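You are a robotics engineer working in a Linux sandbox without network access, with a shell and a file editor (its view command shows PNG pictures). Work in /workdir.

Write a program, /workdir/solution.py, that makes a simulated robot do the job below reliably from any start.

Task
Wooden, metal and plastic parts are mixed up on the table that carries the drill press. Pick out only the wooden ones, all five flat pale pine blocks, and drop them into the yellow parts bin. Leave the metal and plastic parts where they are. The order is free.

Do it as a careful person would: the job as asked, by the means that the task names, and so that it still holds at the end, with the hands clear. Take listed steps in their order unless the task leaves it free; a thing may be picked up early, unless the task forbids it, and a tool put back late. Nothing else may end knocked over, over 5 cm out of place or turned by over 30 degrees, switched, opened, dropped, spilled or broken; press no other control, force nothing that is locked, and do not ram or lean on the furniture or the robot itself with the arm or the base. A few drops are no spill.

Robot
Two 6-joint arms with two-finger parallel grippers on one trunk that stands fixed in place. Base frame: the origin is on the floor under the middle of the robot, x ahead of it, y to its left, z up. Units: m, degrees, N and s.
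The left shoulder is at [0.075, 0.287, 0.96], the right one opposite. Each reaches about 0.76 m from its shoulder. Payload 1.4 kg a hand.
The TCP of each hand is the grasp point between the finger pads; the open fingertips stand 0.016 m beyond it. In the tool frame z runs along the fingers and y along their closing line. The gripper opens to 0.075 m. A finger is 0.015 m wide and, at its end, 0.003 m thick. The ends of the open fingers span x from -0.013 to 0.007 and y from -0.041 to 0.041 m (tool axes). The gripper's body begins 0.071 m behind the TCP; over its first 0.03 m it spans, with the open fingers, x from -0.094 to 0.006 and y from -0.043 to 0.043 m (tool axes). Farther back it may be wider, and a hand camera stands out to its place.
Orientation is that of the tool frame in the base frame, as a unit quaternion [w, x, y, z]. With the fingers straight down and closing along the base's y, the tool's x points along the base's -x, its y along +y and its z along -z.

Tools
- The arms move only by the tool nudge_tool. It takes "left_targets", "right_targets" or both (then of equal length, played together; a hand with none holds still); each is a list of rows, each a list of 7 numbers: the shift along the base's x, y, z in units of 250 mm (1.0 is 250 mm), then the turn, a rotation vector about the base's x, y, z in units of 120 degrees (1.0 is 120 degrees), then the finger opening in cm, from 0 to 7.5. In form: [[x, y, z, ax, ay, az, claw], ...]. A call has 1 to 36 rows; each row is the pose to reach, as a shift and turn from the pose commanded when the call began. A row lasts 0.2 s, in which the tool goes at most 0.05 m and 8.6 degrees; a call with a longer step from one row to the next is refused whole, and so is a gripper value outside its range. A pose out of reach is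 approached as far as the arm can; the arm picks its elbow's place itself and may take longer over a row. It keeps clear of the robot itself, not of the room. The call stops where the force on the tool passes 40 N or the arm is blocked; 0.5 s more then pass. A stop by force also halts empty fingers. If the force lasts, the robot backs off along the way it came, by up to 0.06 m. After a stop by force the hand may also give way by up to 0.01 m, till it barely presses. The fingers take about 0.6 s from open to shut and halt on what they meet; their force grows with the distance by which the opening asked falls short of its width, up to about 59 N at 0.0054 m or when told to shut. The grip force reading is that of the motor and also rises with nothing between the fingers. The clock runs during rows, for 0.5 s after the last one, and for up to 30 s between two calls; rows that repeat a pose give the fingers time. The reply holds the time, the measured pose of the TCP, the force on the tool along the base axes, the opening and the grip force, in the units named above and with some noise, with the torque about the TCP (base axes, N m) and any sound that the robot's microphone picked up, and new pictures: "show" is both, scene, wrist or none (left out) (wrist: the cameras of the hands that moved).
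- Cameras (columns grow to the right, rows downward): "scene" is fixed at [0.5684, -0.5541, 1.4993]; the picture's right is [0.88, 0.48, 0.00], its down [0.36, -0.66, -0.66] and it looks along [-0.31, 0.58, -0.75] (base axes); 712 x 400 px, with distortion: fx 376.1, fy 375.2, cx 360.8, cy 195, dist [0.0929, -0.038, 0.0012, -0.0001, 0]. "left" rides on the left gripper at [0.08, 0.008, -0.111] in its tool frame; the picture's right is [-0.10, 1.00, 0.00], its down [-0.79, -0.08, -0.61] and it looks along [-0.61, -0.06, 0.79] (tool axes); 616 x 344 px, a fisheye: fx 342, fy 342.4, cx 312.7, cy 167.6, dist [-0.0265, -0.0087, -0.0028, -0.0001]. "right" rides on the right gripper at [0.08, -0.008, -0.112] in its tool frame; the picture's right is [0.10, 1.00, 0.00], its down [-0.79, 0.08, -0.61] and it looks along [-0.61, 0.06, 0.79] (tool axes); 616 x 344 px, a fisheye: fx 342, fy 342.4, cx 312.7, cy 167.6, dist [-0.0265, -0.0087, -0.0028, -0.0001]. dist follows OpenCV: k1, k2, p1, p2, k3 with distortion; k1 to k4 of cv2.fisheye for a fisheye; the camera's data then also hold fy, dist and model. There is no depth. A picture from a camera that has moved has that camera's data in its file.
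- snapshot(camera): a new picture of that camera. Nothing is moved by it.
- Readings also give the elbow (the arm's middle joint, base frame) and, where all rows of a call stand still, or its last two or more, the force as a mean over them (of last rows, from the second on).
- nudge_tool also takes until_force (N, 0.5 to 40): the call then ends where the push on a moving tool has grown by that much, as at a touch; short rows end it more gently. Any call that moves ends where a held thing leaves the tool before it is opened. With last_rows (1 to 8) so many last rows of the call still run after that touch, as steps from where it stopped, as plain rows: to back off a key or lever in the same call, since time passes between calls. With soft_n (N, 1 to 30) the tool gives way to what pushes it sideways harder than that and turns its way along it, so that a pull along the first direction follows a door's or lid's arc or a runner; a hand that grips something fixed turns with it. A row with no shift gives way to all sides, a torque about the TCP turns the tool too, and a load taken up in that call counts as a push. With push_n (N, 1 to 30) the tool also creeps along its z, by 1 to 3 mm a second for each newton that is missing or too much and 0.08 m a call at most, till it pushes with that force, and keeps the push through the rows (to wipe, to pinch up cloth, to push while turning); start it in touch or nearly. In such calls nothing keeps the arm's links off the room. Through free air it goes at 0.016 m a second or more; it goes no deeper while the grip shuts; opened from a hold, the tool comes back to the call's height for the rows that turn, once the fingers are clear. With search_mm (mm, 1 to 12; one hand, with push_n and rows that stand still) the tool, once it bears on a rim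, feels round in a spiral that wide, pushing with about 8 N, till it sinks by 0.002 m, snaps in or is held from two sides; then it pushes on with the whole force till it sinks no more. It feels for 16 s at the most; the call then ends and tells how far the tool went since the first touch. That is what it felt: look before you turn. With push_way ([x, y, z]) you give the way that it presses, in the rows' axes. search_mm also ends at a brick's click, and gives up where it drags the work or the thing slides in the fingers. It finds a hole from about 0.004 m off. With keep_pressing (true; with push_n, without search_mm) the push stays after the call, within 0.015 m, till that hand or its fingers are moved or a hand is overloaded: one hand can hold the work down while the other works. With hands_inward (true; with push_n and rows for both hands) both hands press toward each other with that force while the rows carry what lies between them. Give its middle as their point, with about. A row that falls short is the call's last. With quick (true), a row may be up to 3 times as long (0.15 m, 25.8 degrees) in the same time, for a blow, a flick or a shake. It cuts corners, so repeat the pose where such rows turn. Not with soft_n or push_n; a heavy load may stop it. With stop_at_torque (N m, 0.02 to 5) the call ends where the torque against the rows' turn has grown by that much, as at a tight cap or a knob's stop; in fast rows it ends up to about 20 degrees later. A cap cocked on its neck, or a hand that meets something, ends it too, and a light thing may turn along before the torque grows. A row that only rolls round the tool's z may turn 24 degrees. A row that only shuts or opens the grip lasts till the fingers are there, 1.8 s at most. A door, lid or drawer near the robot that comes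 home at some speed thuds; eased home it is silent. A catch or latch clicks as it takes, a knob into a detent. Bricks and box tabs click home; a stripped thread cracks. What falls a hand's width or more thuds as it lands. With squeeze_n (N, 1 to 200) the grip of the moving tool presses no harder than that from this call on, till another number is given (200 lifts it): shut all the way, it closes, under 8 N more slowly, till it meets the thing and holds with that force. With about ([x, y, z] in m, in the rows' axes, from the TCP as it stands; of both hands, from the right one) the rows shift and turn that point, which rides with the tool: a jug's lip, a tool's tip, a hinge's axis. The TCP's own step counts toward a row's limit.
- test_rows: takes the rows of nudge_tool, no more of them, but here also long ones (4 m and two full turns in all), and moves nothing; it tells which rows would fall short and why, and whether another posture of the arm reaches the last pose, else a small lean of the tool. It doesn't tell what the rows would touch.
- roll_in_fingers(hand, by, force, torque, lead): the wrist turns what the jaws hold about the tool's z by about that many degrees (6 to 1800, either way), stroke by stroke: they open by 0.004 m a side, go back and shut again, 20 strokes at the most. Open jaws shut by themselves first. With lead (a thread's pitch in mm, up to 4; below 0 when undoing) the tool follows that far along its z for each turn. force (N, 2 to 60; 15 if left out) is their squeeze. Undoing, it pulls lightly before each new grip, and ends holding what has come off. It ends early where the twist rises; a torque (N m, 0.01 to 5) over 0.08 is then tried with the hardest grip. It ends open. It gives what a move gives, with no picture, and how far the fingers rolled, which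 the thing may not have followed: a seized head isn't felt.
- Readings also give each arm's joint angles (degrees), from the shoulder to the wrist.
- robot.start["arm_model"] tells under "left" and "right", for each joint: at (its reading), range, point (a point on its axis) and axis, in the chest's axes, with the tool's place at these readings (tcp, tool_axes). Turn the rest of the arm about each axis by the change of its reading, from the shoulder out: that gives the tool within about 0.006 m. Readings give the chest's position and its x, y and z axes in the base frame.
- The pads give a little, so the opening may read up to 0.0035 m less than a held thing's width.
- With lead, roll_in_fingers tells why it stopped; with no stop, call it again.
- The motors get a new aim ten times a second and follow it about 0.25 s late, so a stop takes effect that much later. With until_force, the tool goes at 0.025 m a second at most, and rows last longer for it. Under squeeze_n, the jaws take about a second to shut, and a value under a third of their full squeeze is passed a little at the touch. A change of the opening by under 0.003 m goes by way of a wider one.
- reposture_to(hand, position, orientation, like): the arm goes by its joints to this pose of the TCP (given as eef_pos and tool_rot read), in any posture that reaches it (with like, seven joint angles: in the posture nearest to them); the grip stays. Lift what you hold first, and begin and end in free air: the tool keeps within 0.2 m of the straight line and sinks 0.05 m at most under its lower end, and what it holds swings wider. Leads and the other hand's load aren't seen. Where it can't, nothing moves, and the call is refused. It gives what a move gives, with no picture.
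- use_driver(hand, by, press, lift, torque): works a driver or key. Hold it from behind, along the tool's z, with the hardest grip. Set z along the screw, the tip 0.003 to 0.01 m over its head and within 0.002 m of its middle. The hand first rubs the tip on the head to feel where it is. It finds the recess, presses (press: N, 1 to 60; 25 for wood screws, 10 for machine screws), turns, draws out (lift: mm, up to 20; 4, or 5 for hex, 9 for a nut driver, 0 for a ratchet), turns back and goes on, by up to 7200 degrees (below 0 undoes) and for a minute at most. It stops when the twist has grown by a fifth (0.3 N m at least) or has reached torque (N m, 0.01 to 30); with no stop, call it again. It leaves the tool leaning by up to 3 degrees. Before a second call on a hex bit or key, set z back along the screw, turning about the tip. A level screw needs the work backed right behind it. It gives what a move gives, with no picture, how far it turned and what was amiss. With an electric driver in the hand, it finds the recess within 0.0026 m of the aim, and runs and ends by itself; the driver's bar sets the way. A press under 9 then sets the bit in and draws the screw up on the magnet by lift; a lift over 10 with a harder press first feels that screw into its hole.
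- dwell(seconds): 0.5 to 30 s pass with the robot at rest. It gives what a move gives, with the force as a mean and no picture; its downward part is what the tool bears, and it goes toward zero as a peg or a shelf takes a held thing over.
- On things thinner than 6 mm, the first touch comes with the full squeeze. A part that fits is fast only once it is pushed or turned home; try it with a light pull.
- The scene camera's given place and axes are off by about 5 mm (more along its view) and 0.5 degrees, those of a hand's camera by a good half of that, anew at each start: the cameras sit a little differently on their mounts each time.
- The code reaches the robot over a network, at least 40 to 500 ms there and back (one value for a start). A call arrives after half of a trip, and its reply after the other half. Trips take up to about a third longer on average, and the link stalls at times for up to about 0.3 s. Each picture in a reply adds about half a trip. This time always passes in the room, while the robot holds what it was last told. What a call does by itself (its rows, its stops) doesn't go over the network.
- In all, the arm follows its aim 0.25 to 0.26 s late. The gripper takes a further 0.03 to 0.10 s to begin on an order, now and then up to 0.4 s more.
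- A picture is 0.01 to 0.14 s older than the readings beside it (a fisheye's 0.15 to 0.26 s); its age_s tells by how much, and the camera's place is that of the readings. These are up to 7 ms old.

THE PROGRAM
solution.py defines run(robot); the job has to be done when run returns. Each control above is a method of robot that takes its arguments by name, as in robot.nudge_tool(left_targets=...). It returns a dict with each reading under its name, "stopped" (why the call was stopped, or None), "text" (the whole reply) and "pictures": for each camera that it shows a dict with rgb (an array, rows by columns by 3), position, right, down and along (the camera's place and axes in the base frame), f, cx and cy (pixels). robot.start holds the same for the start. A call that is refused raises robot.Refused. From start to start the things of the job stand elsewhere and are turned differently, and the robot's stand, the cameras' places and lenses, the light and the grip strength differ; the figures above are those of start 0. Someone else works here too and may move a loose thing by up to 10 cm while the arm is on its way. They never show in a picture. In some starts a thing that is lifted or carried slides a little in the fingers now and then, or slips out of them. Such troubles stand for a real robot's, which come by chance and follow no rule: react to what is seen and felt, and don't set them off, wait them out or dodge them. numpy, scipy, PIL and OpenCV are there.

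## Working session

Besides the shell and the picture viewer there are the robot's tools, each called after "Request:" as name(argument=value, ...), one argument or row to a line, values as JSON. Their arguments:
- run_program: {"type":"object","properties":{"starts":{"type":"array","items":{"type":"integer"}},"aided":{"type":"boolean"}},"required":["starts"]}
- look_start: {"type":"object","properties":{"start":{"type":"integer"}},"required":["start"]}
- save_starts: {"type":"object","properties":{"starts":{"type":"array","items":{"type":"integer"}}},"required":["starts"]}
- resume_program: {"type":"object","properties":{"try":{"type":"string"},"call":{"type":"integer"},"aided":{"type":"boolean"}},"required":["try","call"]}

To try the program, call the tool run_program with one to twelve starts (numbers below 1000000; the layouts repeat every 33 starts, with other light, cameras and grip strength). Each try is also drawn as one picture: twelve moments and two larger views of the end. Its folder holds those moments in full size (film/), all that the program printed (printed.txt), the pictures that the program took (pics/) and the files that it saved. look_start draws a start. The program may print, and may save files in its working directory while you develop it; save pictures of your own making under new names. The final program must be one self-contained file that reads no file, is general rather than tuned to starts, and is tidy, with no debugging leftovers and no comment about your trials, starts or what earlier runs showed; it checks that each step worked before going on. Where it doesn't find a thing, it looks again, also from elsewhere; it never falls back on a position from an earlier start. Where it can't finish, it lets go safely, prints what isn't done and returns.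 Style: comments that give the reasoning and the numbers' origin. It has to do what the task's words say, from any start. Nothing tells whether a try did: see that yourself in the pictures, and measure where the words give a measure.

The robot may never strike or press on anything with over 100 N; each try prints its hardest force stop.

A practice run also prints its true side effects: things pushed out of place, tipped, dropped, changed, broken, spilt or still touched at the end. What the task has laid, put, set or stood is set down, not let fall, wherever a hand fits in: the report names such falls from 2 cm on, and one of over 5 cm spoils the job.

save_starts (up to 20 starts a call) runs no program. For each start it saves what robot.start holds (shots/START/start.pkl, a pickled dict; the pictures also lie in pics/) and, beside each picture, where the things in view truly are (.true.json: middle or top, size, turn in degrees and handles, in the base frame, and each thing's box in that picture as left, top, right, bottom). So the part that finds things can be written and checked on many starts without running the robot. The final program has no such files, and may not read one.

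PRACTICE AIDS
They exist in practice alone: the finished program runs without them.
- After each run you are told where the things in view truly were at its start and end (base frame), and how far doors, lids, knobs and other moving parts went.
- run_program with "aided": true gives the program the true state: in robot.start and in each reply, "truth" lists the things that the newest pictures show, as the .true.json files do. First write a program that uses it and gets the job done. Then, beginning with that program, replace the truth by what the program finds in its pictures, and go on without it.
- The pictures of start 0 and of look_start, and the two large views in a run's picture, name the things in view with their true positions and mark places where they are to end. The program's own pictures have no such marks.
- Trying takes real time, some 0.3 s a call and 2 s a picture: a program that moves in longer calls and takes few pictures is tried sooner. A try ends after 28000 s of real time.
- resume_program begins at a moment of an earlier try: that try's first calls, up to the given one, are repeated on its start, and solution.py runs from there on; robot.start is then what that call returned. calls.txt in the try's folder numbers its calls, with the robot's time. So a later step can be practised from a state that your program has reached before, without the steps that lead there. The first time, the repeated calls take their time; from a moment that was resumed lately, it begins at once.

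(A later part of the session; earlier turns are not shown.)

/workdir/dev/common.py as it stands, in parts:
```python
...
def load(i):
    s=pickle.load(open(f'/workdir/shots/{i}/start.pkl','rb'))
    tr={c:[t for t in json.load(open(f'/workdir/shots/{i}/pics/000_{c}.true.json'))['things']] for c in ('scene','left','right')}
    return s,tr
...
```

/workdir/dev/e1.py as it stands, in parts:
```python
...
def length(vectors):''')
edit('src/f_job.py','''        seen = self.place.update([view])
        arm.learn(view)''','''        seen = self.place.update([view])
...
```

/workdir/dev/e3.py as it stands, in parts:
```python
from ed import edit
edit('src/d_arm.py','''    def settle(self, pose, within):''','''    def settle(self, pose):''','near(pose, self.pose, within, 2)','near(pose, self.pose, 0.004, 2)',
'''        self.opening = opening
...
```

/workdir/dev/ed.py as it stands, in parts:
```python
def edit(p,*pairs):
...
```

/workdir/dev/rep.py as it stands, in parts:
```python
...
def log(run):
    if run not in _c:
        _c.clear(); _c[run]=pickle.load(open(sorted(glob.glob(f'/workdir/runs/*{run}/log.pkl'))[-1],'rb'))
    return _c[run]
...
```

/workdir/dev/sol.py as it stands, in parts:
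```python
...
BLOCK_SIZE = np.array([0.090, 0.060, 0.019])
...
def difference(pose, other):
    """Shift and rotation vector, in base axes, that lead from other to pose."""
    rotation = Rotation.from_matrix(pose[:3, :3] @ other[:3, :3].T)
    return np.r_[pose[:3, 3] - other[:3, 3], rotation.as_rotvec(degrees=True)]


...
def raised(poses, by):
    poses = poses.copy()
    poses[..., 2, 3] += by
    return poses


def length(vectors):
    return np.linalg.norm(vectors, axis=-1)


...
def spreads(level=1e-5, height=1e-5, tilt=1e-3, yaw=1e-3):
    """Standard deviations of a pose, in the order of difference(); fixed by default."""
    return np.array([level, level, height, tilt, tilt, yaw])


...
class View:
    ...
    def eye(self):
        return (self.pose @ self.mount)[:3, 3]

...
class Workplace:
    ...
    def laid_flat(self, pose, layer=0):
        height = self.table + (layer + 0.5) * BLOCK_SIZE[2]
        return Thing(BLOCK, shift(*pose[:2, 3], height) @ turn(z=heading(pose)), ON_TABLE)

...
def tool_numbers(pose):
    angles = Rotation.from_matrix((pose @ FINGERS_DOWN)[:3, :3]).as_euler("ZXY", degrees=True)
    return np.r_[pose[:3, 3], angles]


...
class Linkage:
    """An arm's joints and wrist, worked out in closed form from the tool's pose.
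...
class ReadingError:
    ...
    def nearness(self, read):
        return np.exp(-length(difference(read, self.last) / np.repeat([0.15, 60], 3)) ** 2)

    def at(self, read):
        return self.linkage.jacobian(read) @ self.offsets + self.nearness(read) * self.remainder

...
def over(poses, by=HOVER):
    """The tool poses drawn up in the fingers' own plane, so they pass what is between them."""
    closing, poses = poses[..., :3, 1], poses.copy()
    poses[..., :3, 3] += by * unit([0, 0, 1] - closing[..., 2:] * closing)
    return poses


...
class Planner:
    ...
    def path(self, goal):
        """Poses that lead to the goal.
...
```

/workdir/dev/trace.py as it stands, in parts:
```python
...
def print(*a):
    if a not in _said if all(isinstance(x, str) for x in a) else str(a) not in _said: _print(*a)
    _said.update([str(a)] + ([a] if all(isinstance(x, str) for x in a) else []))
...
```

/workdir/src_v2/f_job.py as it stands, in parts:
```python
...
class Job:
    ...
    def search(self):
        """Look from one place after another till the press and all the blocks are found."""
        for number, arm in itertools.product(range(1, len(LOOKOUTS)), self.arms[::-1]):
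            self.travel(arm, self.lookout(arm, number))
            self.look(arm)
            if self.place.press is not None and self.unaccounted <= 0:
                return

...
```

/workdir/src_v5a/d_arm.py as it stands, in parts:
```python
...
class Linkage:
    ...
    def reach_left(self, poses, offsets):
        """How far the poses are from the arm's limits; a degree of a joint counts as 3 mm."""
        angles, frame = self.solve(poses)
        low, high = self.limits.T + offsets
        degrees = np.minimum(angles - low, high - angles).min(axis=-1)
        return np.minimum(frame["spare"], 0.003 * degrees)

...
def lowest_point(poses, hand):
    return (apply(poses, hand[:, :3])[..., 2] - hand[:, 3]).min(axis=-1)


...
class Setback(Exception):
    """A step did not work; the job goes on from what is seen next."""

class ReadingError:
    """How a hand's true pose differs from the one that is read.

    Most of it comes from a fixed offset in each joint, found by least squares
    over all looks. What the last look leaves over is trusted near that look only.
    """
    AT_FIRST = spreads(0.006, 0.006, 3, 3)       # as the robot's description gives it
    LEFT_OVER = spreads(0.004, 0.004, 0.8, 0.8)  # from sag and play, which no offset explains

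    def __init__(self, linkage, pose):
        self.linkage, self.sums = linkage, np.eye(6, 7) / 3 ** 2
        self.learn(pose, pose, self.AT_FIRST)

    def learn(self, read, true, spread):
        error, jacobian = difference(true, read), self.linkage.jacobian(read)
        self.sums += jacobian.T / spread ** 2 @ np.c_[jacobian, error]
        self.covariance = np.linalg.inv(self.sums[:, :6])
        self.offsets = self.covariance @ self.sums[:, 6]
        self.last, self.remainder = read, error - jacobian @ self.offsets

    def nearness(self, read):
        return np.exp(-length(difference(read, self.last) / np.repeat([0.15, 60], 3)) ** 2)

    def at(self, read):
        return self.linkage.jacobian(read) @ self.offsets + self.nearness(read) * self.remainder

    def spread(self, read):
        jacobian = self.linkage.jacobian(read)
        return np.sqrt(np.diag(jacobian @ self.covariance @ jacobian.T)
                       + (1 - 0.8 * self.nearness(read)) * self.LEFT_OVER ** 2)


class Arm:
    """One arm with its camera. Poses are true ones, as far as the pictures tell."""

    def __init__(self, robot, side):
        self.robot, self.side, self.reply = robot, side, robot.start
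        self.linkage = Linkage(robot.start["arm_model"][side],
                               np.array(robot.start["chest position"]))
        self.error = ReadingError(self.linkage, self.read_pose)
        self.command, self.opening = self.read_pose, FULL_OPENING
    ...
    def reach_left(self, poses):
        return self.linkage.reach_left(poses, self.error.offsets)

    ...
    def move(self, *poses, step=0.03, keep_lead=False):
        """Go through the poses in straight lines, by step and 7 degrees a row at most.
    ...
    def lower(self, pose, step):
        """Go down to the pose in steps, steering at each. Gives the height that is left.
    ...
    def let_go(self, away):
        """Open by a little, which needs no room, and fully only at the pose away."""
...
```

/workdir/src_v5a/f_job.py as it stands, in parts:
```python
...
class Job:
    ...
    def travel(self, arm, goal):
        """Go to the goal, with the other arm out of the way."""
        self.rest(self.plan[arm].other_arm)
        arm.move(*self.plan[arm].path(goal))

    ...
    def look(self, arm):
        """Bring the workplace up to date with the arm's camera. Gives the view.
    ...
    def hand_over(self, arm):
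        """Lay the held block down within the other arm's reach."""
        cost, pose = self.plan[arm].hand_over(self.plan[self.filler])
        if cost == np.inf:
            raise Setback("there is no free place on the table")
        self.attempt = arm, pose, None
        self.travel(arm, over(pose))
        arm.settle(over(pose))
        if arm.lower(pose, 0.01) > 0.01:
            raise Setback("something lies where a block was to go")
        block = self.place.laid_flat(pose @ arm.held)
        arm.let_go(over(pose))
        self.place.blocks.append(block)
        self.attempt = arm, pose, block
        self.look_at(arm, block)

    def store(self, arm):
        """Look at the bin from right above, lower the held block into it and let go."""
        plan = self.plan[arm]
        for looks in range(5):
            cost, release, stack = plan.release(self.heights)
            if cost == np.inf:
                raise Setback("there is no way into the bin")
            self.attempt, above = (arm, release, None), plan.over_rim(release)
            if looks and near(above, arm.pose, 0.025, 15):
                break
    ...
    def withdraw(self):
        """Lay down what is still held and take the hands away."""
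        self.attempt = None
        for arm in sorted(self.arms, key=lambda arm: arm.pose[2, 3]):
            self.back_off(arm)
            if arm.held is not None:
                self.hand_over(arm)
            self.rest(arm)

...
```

```bash
cd /workdir && n=$(grep -n "something lies" runs/020_start170/trace.txt | head -1 | cut -d: -f1); sed -n "$((n-32)),$((n+45))p" runs/020_start170/trace.txt | sed 's/marks.*parts \[.*\]\] *//' | cut -c1-200; grep -c "something lies" runs/020_start170/trace.txt
```

```text
   460.4 l n 1 at [364, 147, 823, 2, 0, -12] lag [0, -2, -3] F [5.3, -3.2, -3.2] w 0.0592  
   461.5 l n 2 at [361, 148, 815, 2, 0, -12] lag [0, 0, 2] F [-1.1, -0.8, 0.8] w 0.0592  
   462.6 l n 2 at [358, 147, 796, 2, 0, -12] lag [0, 0, 4] F [0.2, 0.0, 1.4] w 0.0592  
   463.7 l n 2 at [357, 147, 780, 2, 0, -12] lag [1, 0, 3] F [0.1, 0.2, 0.4] w 0.0592  
   464.8 l n 2 at [353, 148, 767, 2, 0, -12] lag [1, 2, 3] F [-0.6, 0.2, 1.1] w 0.0592  
   465.9 l n 2 at [349, 145, 753, 1, 0, -12] lag [0, 1, 4] F [0.2, 0.6, 1.1] w 0.059  
   467.0 l n 2 at [348, 146, 739, 2, 0, -12] lag [1, -1, 4] F [1.1, -0.4, 3.6] w 0.059  
   468.3 l n 2 at [348, 145, 739, 2, 0, -12] lag [1, -1, 4] F [-0.1, 0.2, 2.4] w 0.0691  
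   470.2 l n 6 at [361, 148, 820, 2, 0, -11] lag [-3, 1, -4] F [0.0, -0.5, -2.3] w 0.0691  
   471.5 l n 2 at [362, 147, 822, 2, 0, -11] lag [-2, 0, -3] F [0.4, -0.3, -1.1] w 0.075  
 look 53 corr [-0.   0.1  0.2  0.1  0.   0. ] seen [(516, -185, 52)] kept [(387, -227, 54)] 
PICK ['right', (387, -227, 54)]
   476.9 l n16 at [268, 410, 966, 0, 0, -12] lag [-2, 0, -4] F [-0.2, -0.5, -2.2] w 0.075  
   480.4 r n14 at [357, -266, 811, 54, 0, -11] lag [-4, -2, 2] F [-3.7, -0.6, 0.8] w 0.075  
 look 54 corr [ 0.7 -1.5 -8.5  0.1 -0.1 -0.1] seen [(387, -226, 54)] kept [(516, -185, 52)] 
   483.9 r n 8 at [381, -230, 748, 55, 0, -12] lag [-3, 0, 3] F [-3.6, -1.3, 1.2] w 0.075  
   484.8 r n 1 at [384, -230, 745, 54, 0, -12] lag [-3, 0, 3] F [-2.1, 0.0, 1.6] w 0.075  
 look 55 corr [-1.2  1.8 -5.2  0.3 -0.1  0. ] seen [(388, -228, 54)] kept [(516, -185, 52)] 
   487.0 r n 2 at [384, -229, 734, 54, 0, -12] lag [-3, 1, 3] F [-3.2, 0.2, 1.2] w 0.075  
   488.1 r n 2 at [389, -231, 730, 54, -1, -12] lag [0, 1, 4] F [-1.6, 0.6, 2.4] w 0.075  
   489.2 r n 2 at [389, -231, 724, 54, -1, -12] lag [1, 2, 4] F [0.5, -0.7, 1.3] w 0.075  
   490.3 r n 2 at [387, -231, 717, 54, -1, -12] lag [2, 2, 5] F [-0.1, 0.0, 2.6] w 0.075  
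   491.4 r n 2 at [383, -233, 709, 54, 0, -11] lag [0, 1, 5] F [-3.0, -0.8, 3.4] w 0.075  
   492.7 r n 2 at [384, -233, 709, 54, 0, -12] lag [1, 1, 5] F [-2.1, -0.2, 3.1] w 0.0592  
   494.2 r n 4 at [381, -233, 740, 54, 0, -12] lag [-4, -1, -5] F [0.8, -0.8, -2.0] w 0.0592  
 look 56 corr [-0.  -0.2 -0.5 -0.1 -0.   0. ] seen [] kept [(516, -185, 52)] held [-5.5  0.   9.2] -12
HAND_OVER ['right']
   498.6 r n12 at [422, -44, 746, 21, 0, -12] lag [-1, -2, 2] F [-4.1, -3.5, 0.5] w 0.0592  
   499.7 r n 2 at [421, -46, 737, 20, 0, -12] lag [-2, -3, 2] F [-3.9, -3.5, 0.3] w 0.0592  
   500.8 r n 2 at [423, -42, 728, 20, 0, -12] lag [-2, -2, 3] F [-1.7, -1.7, 0.3] w 0.0592  
   501.9 r n 2 at [426, -42, 719, 20, 0, -13] lag [1, 0, 4] F [-6.0, -4.7, 2.5] w 0.0592  
   503.0 r n 2 at [425, -41, 718, 20, 0, -12] lag [3, 1, 14] F [-2.2, -3.0, 5.7] w 0.0592  
SETBACK ('something lies where a block was to go',)
   504.3 r n 3 at [419, -45, 745, 20, 0, -11] lag [-6, -4, -8] F [-0.5, -0.4, -3.1] w 0.0592  
HAND_OVER ['right']
   506.8 r n 8 at [421, -40, 747, 0, 0, -12] lag [-1, 0, 3] F [-3.8, -2.7, 1.2] w 0.0592  
   507.9 r n 2 at [420, -41, 737, 1, 0, -11] lag [-3, -1, 2] F [-3.5, -3.4, 0.4] w 0.0592  
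   509.0 r n 2 at [425, -38, 730, 0, 1, -12] lag [0, 2, 5] F [-0.4, -0.4, 0.8] w 0.0592  
   510.1 r n 2 at [423, -39, 719, 0, 0, -12] lag [1, 2, 5] F [-1.7, -1.0, 2.3] w 0.0592  
   511.2 r n 2 at [423, -40, 718, 0, 0, -12] lag [1, 3, 16] F [-1.3, -0.7, 7.2] w 0.0592  
SETBACK ('something lies where a block was to go',)
   512.5 r n 3 at [418, -43, 744, 0, 0, -11] lag [-4, -4, -10] F [-0.5, -0.1, -1.8] w 0.0592  
HAND_OVER ['right']
   515.0 r n 8 at [423, -37, 746, -20, 0, -12] lag [0, 1, 2] F [-2.8, -1.7, 1.3] w 0.0592  
   516.1 r n 2 at [423, -37, 739, -20, 0, -12] lag [0, 1, 4] F [-1.1, -0.1, 1.4] w 0.0592  
   517.2 r n 2 at [423, -37, 727, -20, 0, -12] lag [0, 1, 4] F [-1.2, -0.4, -0.1] w 0.0592  
   518.3 r n 2 at [424, -36, 719, -20, 0, -12] lag [1, 3, 5] F [-1.0, -1.5, 3.0] w 0.0592  
   519.4 r n 2 at [424, -36, 719, -20, 0, -12] lag [2, 4, 16] F [-4.5, -3.3, 5.8] w 0.0592  
SETBACK ('something lies where a block was to go',)
   520.7 r n 3 at [420, -39, 745, -20, -1, -11] lag [-4, -3, -10] F [0.5, 0.3, -3.3] w 0.0592  
HAND_OVER ['right']
   523.1 r n 8 at [425, -34, 746, -39, 0, -12] lag [0, 2, 1] F [-1.7, -1.8, 0.4] w 0.0592  
   524.2 r n 2 at [425, -34, 739, -39, 0, -12] lag [0, 2, 4] F [0.2, -0.2, 0.8] w 0.0592  
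   525.3 r n 2 at [423, -35, 726, -40, 0, -12] lag [-1, 1, 3] F [-4.7, -4.1, 1.7] w 0.0592  
   526.5 r n 2 at [424, -35, 721, -40, 0, -12] lag [-1, 1, 6] F [-0.5, -0.6, 2.8] w 0.059  
   527.5 r n 2 at [424, -35, 721, -40, 0, -12] lag [-2, 1, 19] F [-5.2, -3.0, 7.9] w 0.059  
SETBACK ('something lies where a block was to go',)
   528.9 r n 3 at [420, -38, 748, -40, -1, -12] lag [-4, -2, -9] F [0.8, 0.0, -1.3] w 0.059  
HAND_OVER ['right']
   532.1 r n12 at [443, -2, 746, 0, 0, -12] lag [1, -2, 2] F [-3.4, -3.7, 0.7] w 0.059  
   533.2 r n 2 at [443, -2, 737, 0, 0, -12] lag [1, -3, 3] F [-2.4, -2.3, 1.0] w 0.059  
   534.4 r n 2 at [445, 0, 729, 0, 0, -13] lag [3, -2, 5] F [-0.3, -1.1, 1.1] w 0.059  
   535.5 r n 2 at [443, 0, 721, 0, 0, -12] lag [4, 0, 8] F [-4.5, -2.7, 2.5] w 0.059  
   536.5 r n 2 at [443, 0, 721, 0, 0, -12] lag [4, 0, 21] F [-6.0, -4.2, 8.2] w 0.059  
SETBACK ('something lies where a block was to go',)
   537.9 r n 3 at [439, -5, 748, 0, -1, -11] lag [-4, -5, -8] F [0.8, -0.7, -3.3] w 0.059  
HAND_OVER ['right']
   539.9 r n 6 at [401, -3, 738, 1, -1, -11] lag [-2, -3, -6] F [3.6, 3.2, -1.4] w 0.059  
   540.8 r n 1 at [401, -2, 742, 0, 0, -12] lag [-3, -4, -8] F [0.1, 0.3, -1.7] w 0.059  
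   541.9 r n 2 at [406, 2, 742, 0, 1, -13] lag [1, -1, 0] F [2.6, 1.3, 0.3] w 0.059  
   543.0 r n 2 at [403, 1, 729, 0, 0, -13] lag [2, 1, 4] F [-4.1, -4.1, 0.6] w 0.059  
   544.1 r n 2 at [401, -1, 721, 0, 0, -12] lag [1, 0, 8] F [-5.6, -6.1, 3.2] w 0.059  
   545.2 r n 2 at [404, 1, 721, 0, 0, -12] lag [2, 1, 21] F [-4.8, -4.6, 8.4] w 0.059  
SETBACK ('something lies where a block was to go',)
   546.5 r n 3 at [399, -4, 745, 0, -1, -11] lag [-5, -5, -11] F [-3.9, -3.3, -1.1] w 0.059  
HAND_OVER ['right']
   549.8 r n12 at [421, -47, 738, 40, 0, -11] lag [-3, -2, -6] F [3.2, 2.7, -1.9] w 0.059  
   550.7 r n 1 at [423, -46, 743, 40, 0, -12] lag [-4, -3, -7] F [0.1, -0.4, -0.7] w 0.059  
45
```

```bash
cd /workdir && n=$(grep -n "something lies" runs/020_start167/trace.txt | head -1 | cut -d: -f1); sed -n "$((n-18)),$((n+25))p" runs/020_start167/trace.txt | sed 's/marks.*parts \[.*\]\] *//' | cut -c1-200; grep -c "something lies" runs/020_start167/trace.txt
```

```text
   204.8 r n21 at [427, -182, 774, -95, 0, 0] lag [-3, -1, 2] F [-2.2, -1.0, 1.1] w 0.075  
 look 22 corr [-1.8 -3.8 -0.5 -0.8  0.2 -0.1] seen [(485, -187, 85), (355, -262, 25)] kept [(528, -67, 65), (550, -99, -45, 'z729', -21, -3)] 
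   208.4 r n 7 at [485, -183, 761, -95, 1, -1] lag [-1, 1, 3] F [-6.0, -1.8, 1.2] w 0.075  
 look 23 corr [-0.8 -0.9 -1.4  0.  -0.1  0.1] seen [(486, -187, 84), (355, -262, 24)] kept [(528, -67, 65), (550, -99, -45, 'z729', -21, -3)] 
   211.0 r n 2 at [483, -184, 750, -95, 0, -1] lag [-3, 1, 3] F [-3.4, -0.6, 0.3] w 0.075  
   212.3 r n 2 at [487, -183, 742, -96, 0, 0] lag [-2, 2, 3] F [-1.0, 0.5, 1.4] w 0.075  
   213.5 r n 2 at [489, -182, 739, -96, 0, 1] lag [1, 3, 6] F [-0.7, 0.1, 1.9] w 0.075  
   214.7 r n 2 at [486, -183, 727, -96, 0, 0] lag [0, 3, 5] F [-0.6, 0.6, 1.5] w 0.075  
   215.9 r n 2 at [487, -184, 723, -96, 0, 0] lag [2, 3, 6] F [-0.8, -0.2, 1.8] w 0.075  
   217.8 r n 2 at [487, -184, 723, -96, 0, 0] lag [2, 3, 6] F [-1.0, -0.4, 1.6] w 0.0592  
   219.3 r n 4 at [479, -184, 750, -96, -1, 0] lag [-7, 0, -8] F [-0.5, -1.4, -2.5] w 0.059  
 look 24 corr [-0.   0.2 -0.5  0.  -0.   0. ] seen [(355, -262, 24)] kept [(528, -67, 65), (550, -99, -45, 'z729', -21, -3)] held [-5.9  0.2 10.6] 0
   222.1 r n 2 at [473, -184, 776, -96, -2, -1] lag [-6, -1, -9] F [-4.3, -1.2, -1.0] w 0.059  
HAND_OVER ['right']
   226.9 r n17 at [425, -36, 763, -41, 0, -1] lag [0, 0, 2] F [-5.3, -3.1, -0.6] w 0.059  
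   228.1 r n 2 at [425, -36, 755, -40, 0, -1] lag [-1, 0, 4] F [-3.6, -3.0, 1.5] w 0.059  
   229.4 r n 2 at [425, -33, 752, -40, 1, 0] lag [-1, 3, 12] F [-4.4, -2.1, 2.4] w 0.059  
   230.5 r n 2 at [423, -28, 746, -39, 1, 1] lag [-4, 11, 24] F [-6.8, -1.7, 8.0] w 0.059  
SETBACK ('something lies where a block was to go',)
   232.1 r n 4 at [417, -29, 773, -39, 0, 2] lag [-6, -1, -9] F [0.7, 0.1, -2.4] w 0.059  
HAND_OVER ['right']
   234.7 r n 8 at [423, -37, 764, -21, 0, 0] lag [-2, 2, 3] F [-4.4, -2.9, 0.1] w 0.059  
   235.9 r n 2 at [424, -36, 755, -21, 0, 0] lag [-1, 3, 5] F [-1.5, -2.5, 1.1] w 0.059  
   237.1 r n 2 at [424, -34, 753, -20, 1, 0] lag [0, 6, 13] F [0.8, 1.3, 3.5] w 0.059  
SETBACK ('something lies where a block was to go',)
HAND_OVER ['right']
   239.6 r n 8 at [424, -18, 765, -1, 0, -1] lag [0, 2, 4] F [-4.7, -3.5, 1.0] w 0.059  
   240.6 r n 1 at [423, -20, 761, 0, 0, 0] lag [-1, 2, 4] F [-10.3, -7.6, 0.3] w 0.059  
   241.8 r n 2 at [423, -20, 754, 0, 0, 0] lag [-1, 2, 7] F [-4.8, -4.0, 3.5] w 0.059  
   243.0 r n 2 at [423, -20, 753, 0, 0, 0] lag [-2, 2, 17] F [-0.8, -0.9, 6.0] w 0.059  
SETBACK ('something lies where a block was to go',)
HAND_OVER ['right']
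   245.2 r n 6 at [399, -57, 755, 0, -1, 1] lag [-5, 3, -6] F [4.2, 3.2, -1.8] w 0.059  
   246.1 r n 1 at [403, -62, 758, 0, 0, 0] lag [-6, 1, -7] F [7.3, 5.3, -4.5] w 0.059  
   247.3 r n 2 at [408, -60, 757, 0, 0, -1] lag [-1, 3, -1] F [3.0, 2.5, -0.9] w 0.059  
   248.6 r n 2 at [406, -60, 751, 0, 0, 0] lag [1, 4, 9] F [-0.5, -0.4, 4.6] w 0.059  
   249.7 r n 2 at [405, -60, 750, 0, 0, 0] lag [3, 5, 26] F [-6.6, -2.3, 10.3] w 0.059  
SETBACK ('something lies where a block was to go',)
HAND_OVER ['right']
   252.3 r n 8 at [405, -42, 763, 19, 0, -1] lag [1, 1, 3] F [-3.0, -1.8, 0.0] w 0.059  
   253.5 r n 2 at [406, -41, 756, 20, 0, -1] lag [1, 2, 5] F [-1.0, -1.3, 1.7] w 0.059  
   254.7 r n 2 at [405, -41, 751, 20, 0, -1] lag [2, 3, 12] F [-5.2, -3.6, 4.3] w 0.059  
SETBACK ('something lies where a block was to go',)
HAND_OVER ['right']
6
```

```bash
cd /workdir/dev && cat > t_ho.py <<'E'
import glob,re,numpy as np
out=[]
for f in sorted(glob.glob('../runs/01[2-9]*/trace.txt')+glob.glob('../runs/02*/trace.txt')):
    L=open(f).read().split('\n')
    for i,l in enumerate(L):
        if l.startswith('HAND_OVER') and not L[i-2].startswith('SETB') and not L[i-1].startswith('SETB'):
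            rows=[]
            for m in L[i+1:]:
                g=re.match(r'\s+[\d.]+ . n\s*(\d+) at \[(.*?)\] lag \[(.*?)\] F .* w ([\d.]+)',m)
                if not g:
                    if m.startswith(' look') and 'held' in m or m.startswith(' SCENE'): continue
                    break
                rows.append((int(g[1]),eval(g[2]),eval(g[3]),float(g[4])))
            held=[r for r in rows if r[3]<0.065 and r[3]>0.05]
            if len(held)<5 or len(held)==len(rows) and 'something' not in m: continue
            corr=re.search(r'corr \[(.*?)\]',m)
            out.append((held[-1][1][2]-(held[-5][1][2]-36),held[-1][2][2],float(corr[1].split()[2]) if corr else np.nan,f[8:20]))
a=np.array([o[:3] for o in out]);print(len(a))
for k,n in enumerate(['left','lag','next corr z']): print(n,np.nanpercentile(a[:,k],[0,2,10,50,90,98,100]))
print(sorted(out)[-8:])
E
python t_ho.py
```

```text
124
left [-5. -4. -2.  0.  5. 13. 16.]
lag [-1.    0.    2.    4.    8.7  22.62 26.  ]
next corr z [-5.6   -4.332 -3.13  -0.6    1.63   2.962  4.4  ]
[(7, 10, -2.9, '018_start141'), (8, 14, -3.0, '016_start108'), (8, 14, nan, '020_start170'), (11, 20, nan, '020_start170'), (13, 21, nan, '020_start170'), (13, 25, nan, '020_start170'), (14, 26, nan, '020_start170'), (16, 24, nan, '020_start170')]
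```

```bash
cd /workdir && grep -n "^PICK\|^HAND_OVER\|^STORE\|^SLIDE\| r n.* w 0.059" runs/020_start170/trace.txt | head -40 | cut -c1-140; cd dev; export OPENBLAS_NUM_THREADS=1; python - <<'E'
import pickle,numpy as np
from sol import *
L=pickle.load(open('../runs/020_start170/log.pkl','rb'))
np.set_printoptions(precision=1,suppress=True,linewidth=200)
print(pickle.loads(L[5]['state'])['table'])
for k,e in enumerate(L):
    for v in e['views']:
        if v.get('side')=='right': print(k,tool_numbers(v['read'])*[1e3,1e3,1e3,1,1,1],difference(v['pose'],v['read'])*[1e3,1e3,1e3,1,1,1],difference(v['pose'],v['prior'])*[1e3,1e3,1e3,1,1,1])
E
cat rep.py | head -50
```

```text
6:PICK ['left', (399, 17, 94)]
33:PICK ['left', (400, -83, 86)]
49:STORE ['left']
68:PICK ['left', (450, -3, 154)]
75:PICK ['left', (440, 24, -76, 'z707', -3, 2)]
86:SLIDE ['left', (436, 29, 102)]
111:PICK ['left', (434, 25, 93)]
125:SLIDE ['left', (428, 26, -89, 'z727', 7, 63)]
145:PICK ['left', (417, 21, -94, 'z723', 2, 81)]
166:PICK ['left', (426, 20, -99, 'z720', 17, 19)]
173:PICK ['left', (429, 19, -93, 'z713', 1, 23)]
201:PICK ['left', (361, 6, 98, 'z711', 0, 24)]
215:STORE ['left']
231:PICK ['left', (493, -16, 68)]
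257:PICK ['left', (416, -51, 70)]
272:STORE ['left']
286:PICK ['right', (387, -227, 54)]
298:   492.7 r n 2 at [384, -233, 709, 54, 0, -12] lag [1, 1, 5] F [-2.1, -0.2, 3.1] w 0.0592  
299:   494.2 r n 4 at [381, -233, 740, 54, 0, -12] lag [-4, -1, -5] F [0.8, -0.8, -2.0] w 0.0592  
301:HAND_OVER ['right']
302:   498.6 r n12 at [422, -44, 746, 21, 0, -12] lag [-1, -2, 2] F [-4.1, -3.5, 0.5] w 0.0592  
303:   499.7 r n 2 at [421, -46, 737, 20, 0, -12] lag [-2, -3, 2] F [-3.9, -3.5, 0.3] w 0.0592  
304:   500.8 r n 2 at [423, -42, 728, 20, 0, -12] lag [-2, -2, 3] F [-1.7, -1.7, 0.3] w 0.0592  
305:   501.9 r n 2 at [426, -42, 719, 20, 0, -13] lag [1, 0, 4] F [-6.0, -4.7, 2.5] w 0.0592  
306:   503.0 r n 2 at [425, -41, 718, 20, 0, -12] lag [3, 1, 14] F [-2.2, -3.0, 5.7] w 0.0592  
308:   504.3 r n 3 at [419, -45, 745, 20, 0, -11] lag [-6, -4, -8] F [-0.5, -0.4, -3.1] w 0.0592  
309:HAND_OVER ['right']
310:   506.8 r n 8 at [421, -40, 747, 0, 0, -12] lag [-1, 0, 3] F [-3.8, -2.7, 1.2] w 0.0592  
311:   507.9 r n 2 at [420, -41, 737, 1, 0, -11] lag [-3, -1, 2] F [-3.5, -3.4, 0.4] w 0.0592  
312:   509.0 r n 2 at [425, -38, 730, 0, 1, -12] lag [0, 2, 5] F [-0.4, -0.4, 0.8] w 0.0592  
313:   510.1 r n 2 at [423, -39, 719, 0, 0, -12] lag [1, 2, 5] F [-1.7, -1.0, 2.3] w 0.0592  
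314:   511.2 r n 2 at [423, -40, 718, 0, 0, -12] lag [1, 3, 16] F [-1.3, -0.7, 7.2] w 0.0592  
316:   512.5 r n 3 at [418, -43, 744, 0, 0, -11] lag [-4, -4, -10] F [-0.5, -0.1, -1.8] w 0.0592  
317:HAND_OVER ['right']
318:   515.0 r n 8 at [423, -37, 746, -20, 0, -12] lag [0, 1, 2] F [-2.8, -1.7, 1.3] w 0.0592  
319:   516.1 r n 2 at [423, -37, 739, -20, 0, -12] lag [0, 1, 4] F [-1.1, -0.1, 1.4] w 0.0592  
320:   517.2 r n 2 at [423, -37, 727, -20, 0, -12] lag [0, 1, 4] F [-1.2, -0.4, -0.1] w 0.0592  
321:   518.3 r n 2 at [424, -36, 719, -20, 0, -12] lag [1, 3, 5] F [-1.0, -1.5, 3.0] w 0.0592  
322:   519.4 r n 2 at [424, -36, 719, -20, 0, -12] lag [2, 4, 16] F [-4.5, -3.3, 5.8] w 0.0592  
324:   520.7 r n 3 at [420, -39, 745, -20, -1, -11] lag [-4, -3, -10] F [0.5, 0.3, -3.3] w 0.0592  
0.6899282423659852
0 [ 357.9 -221.4  982.3    0.1    0.3    0.6] [ 3.4  0.3 -4.7  2.6 -3.5 -4.1] [ 3.4  0.3 -4.7  2.6 -3.5 -4.1]
1 [ 328.1 -202.2  972.7   27.7   -2.1  -23.6] [ 0.   1.2 -0.1  4.8 -2.7 -2.8] [-2.   0.3  3.1  1.2 -0.1  0.3]
54 [ 357.  -266.2  808.9   57.2    1.2   -7.4] [ 0.8 -1.4 -6.9  2.9 -3.1 -3.8] [ 0.7 -1.5 -8.5  0.1 -0.1 -0.1]
55 [ 382.1 -228.8  747.4   58.2    0.9   -7.7] [ 0.7  0.2 -7.4  3.5 -2.9 -3.8] [-1.2  1.8 -5.2  0.3 -0.1  0. ]
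56 [ 380.6 -233.2  747.7   58.1    0.9   -7.1] [ 0.6  0.  -8.   3.3 -2.9 -3.8] [-0.  -0.2 -0.5 -0.1 -0.   0. ]
"""Replay logged looks through the present perception code."""
import pickle,glob,sys,cv2,numpy as np
from sol import *
from draw import sheet
_c={}
def log(run):
    if run not in _c:
        _c.clear(); _c[run]=pickle.load(open(sorted(glob.glob(f'/workdir/runs/*{run}/log.pkl'))[-1],'rb'))
    return _c[run]
def world(state):
    d=pickle.loads(state);w=Workplace()
    for k,x in d.items():
        if k in('blocks','seen'): x=[Thing(BLOCK,p,ON_TABLE) for p in x]
        elif k=='bin' and x is not None: x=Thing(BIN,x,KNOWN_PLACE)
        elif k=='press' and x is not None: x=Thing(PRESS_BASE,x,KNOWN_PLACE)
        elif k=='parts': x=[(p,s) for p,s in x if abs(p[1,3])<.49 and .16<p[0,3]<.85]
        setattr(w,k,x)
    return w
def views(e,prior=True):
    V=[]
    for d in e['views']:
        lens={**d['lens'],'rgb':cv2.imdecode(d['lens']['rgb'],1)}
        v=View(lens,d['tint'],d['prior'],d['spread'],d['mount'],d['opening'])
        if d.get('held') is not None: v.hidden|=grown(v.silhouette(apply(v.pose@d['held'],BLOCK.corners)),12)
        if not prior: v.pose=d['pose']
        V.append(v)
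    return V
def draw(v,w,k=1.,label=''):
    im=cv2.resize(v.lens['rgb'][...,::-1].copy(),None,fx=k,fy=k,interpolation=cv2.INTER_CUBIC);T=w.things
    for t in T:
        pts,n,e,_=v.find_edges(t,T,0.004)
        if not len(pts): continue
        m=v.misses(pts,n,e); ok=np.abs(m)<np.maximum(1.5,.0025*v.pixels_per_metre(pts))
        for p,o in zip(v.project(pts),ok): cv2.circle(im,tuple((((p+.5)*k-.5)*16).astype(int)),18,(0,200,0) if o else (255,0,255),-1,cv2.LINE_AA,4)
    for p,s in w.parts:
        q=v.project(apply(p,box_corners(s*[1,1,0])[[0,2,6,4]]))
        cv2.polylines(im,[(q*k).astype(np.int32)],True,(255,128,0),1,cv2.LINE_AA)
    cv2.putText(im,label,(5,im.shape[0]-8),0,.6,(255,255,255),2)
    return im
def th(t): return (*(t.pose[:2,3]*1e3).round().astype(int).tolist(),round(heading(t.pose)), *([f"z{t.pose[2, 3] * 1e3:.0f}", *np.degrees(np.arcsin(t.pose[2, :2].clip(-1, 1))).round().astype(int).tolist()] if t.spread[3] > 1 or t.shape is BLOCK and t.pose[2,3]>.72 else []))
if __name__=='__main__':
    # rep.py old|new run:k,k run:k
    ims=[]
    for a in sys.argv[2:]:
        run,ks=a.split(':')
        for k in map(int,ks.split(',')):
            e=log(run)[k]
            if sys.argv[1]!='old':
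                w=world(e['state']);V=views(e);w.update(V,e.get('tumbled',False) or sys.argv[1]=='all');seen=w.seen;print(run,k,[th(b) for b in seen],'kept',[th(b) for b in w.blocks if b not in seen],[th(b) for b in w.things[len(w.blocks):]])
            else: w=world(e['after']);V=views(e,False)
```

```bash
cd /workdir/dev && export OPENBLAS_NUM_THREADS=1 && cat > t_re.py <<'E'
import pickle,glob,os,numpy as np
from sol import *
np.set_printoptions(precision=2,suppress=True,linewidth=200)
if not os.path.exists('looks.pkl'):
    D={}
    for f in sorted(glob.glob('../runs/01[2-9]*/log.pkl')+glob.glob('../runs/02*/log.pkl')):
        L=pickle.load(open(f,'rb'))
        D[f[8:20]]=[(k,v['side'],v['read'],v['pose'],v['prior'],v['held'] is not None,len(pickle.loads(e['after'])['seen'])) for k,e in enumerate(L) for v in e['views'] if 'side' in v]
    pickle.dump(D,open('looks.pkl','wb'))
D=pickle.load(open('looks.pkl','rb'))
S=pickle.load(open('../shots/0/start.pkl','rb'))
LK={s:Linkage(S['arm_model'][s],np.array(S['chest position'])) for s in('left','right')}
class RE(ReadingError):
    def __init__(self, linkage, pose, s):
        class J:
            def jacobian(_,p): return np.c_[linkage.jacobian(p),np.eye(6,3)*s/3]
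        self.linkage, self.sums = J(), np.eye(9, 10) / 3 ** 2
        self.learn(pose, pose, self.AT_FIRST)
    def learn(self, read, true, spread):
        error, jacobian = difference(true, read), self.linkage.jacobian(read)
        self.sums += jacobian.T / spread ** 2 @ np.c_[jacobian, error]
        self.covariance = np.linalg.inv(self.sums[:, :-1])
        self.offsets = self.covariance @ self.sums[:, -1]
        self.last, self.remainder = read, error - jacobian @ self.offsets
for s in 1e-6,0.002,0.004,0.008,0.016:
    E=[];far=[];early=[]
    for run,looks in D.items():
        M={};n={}
        for k,side,read,pose,prior,held,seen in looks:
            if side not in M: M[side]=RE(LK[side],read,s);n[side]=0
            else:
                n[side]+=1
                moved_=length(difference(pose,prior)[:3])>0.0007 or not held
                if not moved_: continue
                E.append(difference(pose,read)-M[side].at(read));far.append(M[side].nearness(read)<0.3);early.append(n[side]<6)
            M[side].learn(read,pose,M[side].LEFT_OVER)
    E=np.array(E)*[1e3,1e3,1e3,1,1,1];far=np.array(far);early=np.array(early)
    print(s,len(E),far.sum(),'rms far',np.sqrt((E[far]**2).mean(0)),'p99',np.percentile(abs(E[far,:3]),99,axis=0),'early',np.sqrt((E[far&early]**2).mean(0))[:3],'near',np.sqrt((E[~far]**2).mean(0))[:3])
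E
python t_re.py
```

```text
1e-06 2710 1292 rms far [2.12 2.07 2.88 0.42 0.39 0.27] p99 [6.84 5.81 9.16] early [3.14 2.97 4.01] near [1.23 1.11 1.57]
0.002 2710 1292 rms far [2.01 1.92 2.57 0.41 0.36 0.27] p99 [6.65 5.31 8.22] early [3.08 2.84 3.83] near [1.12 1.02 1.41]
0.004 2710 1292 rms far [2.02 1.89 2.44 0.4  0.35 0.27] p99 [6.62 5.09 7.96] early [3.04 2.63 3.51] near [1.08 0.99 1.27]
0.008 2710 1292 rms far [2.13 1.91 2.37 0.4  0.34 0.27] p99 [6.54 4.89 7.29] early [3.1  2.41 3.05] near [1.08 1.02 1.15]
0.016 2710 1292 rms far [2.24 1.94 2.35 0.4  0.34 0.27] p99 [6.73 4.81 7.09] early [3.32 2.38 2.82] near [1.1  1.05 1.1 ]
```

```bash
cd /workdir/dev && export OPENBLAS_NUM_THREADS=1 && python - <<'E'
from ed import edit
edit('src/d_arm.py',
('class ReadingError:','class Arm:'),
'''class ReadingError:
    """How a hand's true pose differs from the one that is read.

    Most of it comes from a fixed offset in each joint, and from the shift by which
    the first look has misplaced the whole table. Both are found by least squares
    over all looks. What the last look leaves over is trusted near that look only.
    """
    AT_FIRST = spreads(0.006, 0.006, 3, 3)       # as the robot's description gives it
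    LEFT_OVER = spreads(0.004, 0.004, 0.8, 0.8)  # from sag and play, which no offset explains
    OFFSETS = np.repeat([3, 0.008], [6, 3])      # the spreads of the joints' offsets and the shift

    def __init__(self, linkage, pose):
        self.linkage, self.sums = linkage, np.c_[np.diag(self.OFFSETS ** -2), np.zeros(9)]
        self.learn(pose, pose, self.AT_FIRST)

    def jacobian(self, read):
        return np.c_[self.linkage.jacobian(read), np.eye(6, 3)]

    def learn(self, read, true, spread):
        error, jacobian = difference(true, read), self.jacobian(read)
        self.sums += jacobian.T / spread ** 2 @ np.c_[jacobian, error]
        self.covariance = np.linalg.inv(self.sums[:, :-1])
        self.offsets = self.covariance @ self.sums[:, -1]
        self.last, self.remainder = read, error - jacobian @ self.offsets

    def nearness(self, read):
        return np.exp(-length(difference(read, self.last) / np.repeat([0.15, 60], 3)) ** 2)

    def at(self, read):
        return self.jacobian(read) @ self.offsets + self.nearness(read) * self.remainder

    def spread(self, read):
        jacobian = self.jacobian(read)
        return np.sqrt(np.diag(jacobian @ self.covariance @ jacobian.T)
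                       + (1 - 0.8 * self.nearness(read)) * self.LEFT_OVER ** 2)


''',
'self.linkage.reach_left(poses, self.error.offsets)','self.linkage.reach_left(poses, self.error.offsets[:6])')
edit('src/f_job.py',
'''        if arm.lower(pose, 0.01) > 0.01:
            raise Setback("something lies where a block was to go")
        block = self.place.laid_flat(pose @ arm.held)
''',
'''        block = self.place.laid_flat(pose @ arm.held)
        if arm.lower(pose, 0.01) > 0.012:  # the flattest part is 14 mm high
            self.place.parts.append((block.pose, BLOCK_SIZE))  # till a look shows that place
            arm.move(over(pose))
            self.look(arm)
            raise Setback("something lies where a block was to go")
''',
'''    def store(self, arm):
''',
'''    def give_up(self, arm):
        """Set the held block down: on a free place if there is one, else on what is under it."""
        cost, pose = self.plan[arm].hand_over(self.plan[arm])
        if cost < np.inf:
            self.attempt = arm, pose, None
            self.travel(arm, over(pose))
        start = arm.pose
        arm.lower(raised(start, self.place.table - lowest_point(start, arm.hand)), 0.01)
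        self.place.blocks.append(self.place.laid_flat(arm.pose @ arm.held))
        arm.let_go(start)

    def store(self, arm):
''',
'''            if arm.held is not None:
                self.hand_over(arm)
''','''            if arm.held is not None:
                self.give_up(arm)
''')
E
cd .. && ./build.sh sab && awk 'length>100 {print FILENAME": "FNR}' src/*.py; grep -n "no free path\|does not come to rest\|does not go into" -B12 runs/020_start172/trace.txt | sed 's/marks.*parts \[.*\]\] *//' | cut -c1-180 | head -90
```

```text
1925 dev/sol.py
71-   113.7 l n10 at [352, -83, 770, -156, 22, 0] lag [1, -2, 6] F [-0.1, -0.3, 1.2] w 0.0746  
72-   114.5 l n 1 at [352, -80, 764, -156, 22, 0] lag [2, 0, 5] F [1.0, -0.9, 0.7] w 0.0746  
73- look 14 corr [ 0.9 -1.5 -1.   0.1  0.1  0.1] seen [(462, -250, 151), (344, -176, 85), (313, -292, 1), (376, -87, 24, 'z721', -1, -24)] kept [(460, -133, -4)] 
74-   116.9 l n 2 at [354, -84, 757, -156, 22, 0] lag [2, -1, 6] F [-0.2, -0.2, 2.3] w 0.0746  
75-   117.9 l n 2 at [353, -85, 751, -156, 24, -1] lag [1, -2, 6] F [0.1, -0.6, 2.0] w 0.0746  
76-   118.9 l n 2 at [351, -82, 740, -156, 23, -2] lag [-2, 3, 1] F [-1.3, 2.3, 0.8] w 0.0746  
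77-   119.9 l n 2 at [356, -90, 740, -155, 24, -2] lag [-2, 2, 2] F [-1.8, 1.7, 1.2] w 0.0746  
78-   121.0 l n 2 at [357, -92, 733, -155, 24, -2] lag [-2, 1, 2] F [-2.6, 2.7, 2.2] w 0.0746  
79-   122.2 l n 2 at [357, -92, 733, -155, 24, -2] lag [-2, 1, 2] F [-3.0, 2.7, 1.9] w 0.0595  
80-   123.6 l n 4 at [351, -78, 761, -155, 23, -2] lag [-1, 0, -5] F [0.8, -3.2, -2.5] w 0.0595  
81- look 15 corr [-0.4 -0.4 -0.4  0.   0.1 -0.2] seen [(313, -292, 1), (462, -250, 151), (345, -176, 85)] kept [(460, -133, -4)] held [19.5 -0.4 12.8] -2
82-SABOTAGE inside
83:SETBACK ('there is no free path',)
84-SABOTAGE part
85:SETBACK ('there is no free path',)
--
307-   427.3 l n 2 at [363, -92, 763, -40, 0, -9] lag [-3, 4, -14] F [0.4, -1.0, -2.6] w 0.0592  
308-STORE ['left']
309-   432.5 l n19 at [412, 124, 831, 37, 0, -12] lag [-2, -2, 0] F [-3.4, 1.8, 0.0] w 0.059  
310- look 53 corr [ 0.1 -0.1 -2.  -0.   0.1  0.1] seen [] kept [] held [-3.9  0.2 12.9] -15
311-   443.3 l n40 at [415, 129, 855, -143, -1, 23] lag [-3, 1, -8] F [2.9, -3.7, -1.3] w 0.059  
312- look 54 corr [-0.8 -1.3 -3.7 -0.2  0.2  0.2] seen [] kept [] held [-3.8  0.1 13.2] -14
313-   453.8 l n38 at [413, 126, 835, 36, 0, -12] lag [-2, -1, -2] F [-3.5, 0.5, -0.6] w 0.059  
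314- look 55 corr [-0.1  0.2 -2.  -0.   0.1 -0.1] seen [] kept [] held [-4.   0.2 13.3] -14
315-   464.4 l n39 at [416, 129, 855, -143, -1, 23] lag [-2, 0, -8] F [4.1, -2.8, -1.1] w 0.059  
316- look 56 corr [-0.4 -0.8 -3.4 -0.2  0.2  0.1] seen [] kept [] held [-3.6  0.1 13. ] -13
317-   474.6 l n38 at [414, 125, 836, 35, 0, -12] lag [-2, -2, -1] F [-8.1, 4.4, -0.2] w 0.059  
318- look 57 corr [-0.1  0.2 -1.9  0.   0.  -0.1] seen [] kept [] held [-3.6  0.2 13.3] -14
319:SETBACK ('the hand does not come to rest over the bin',)
```

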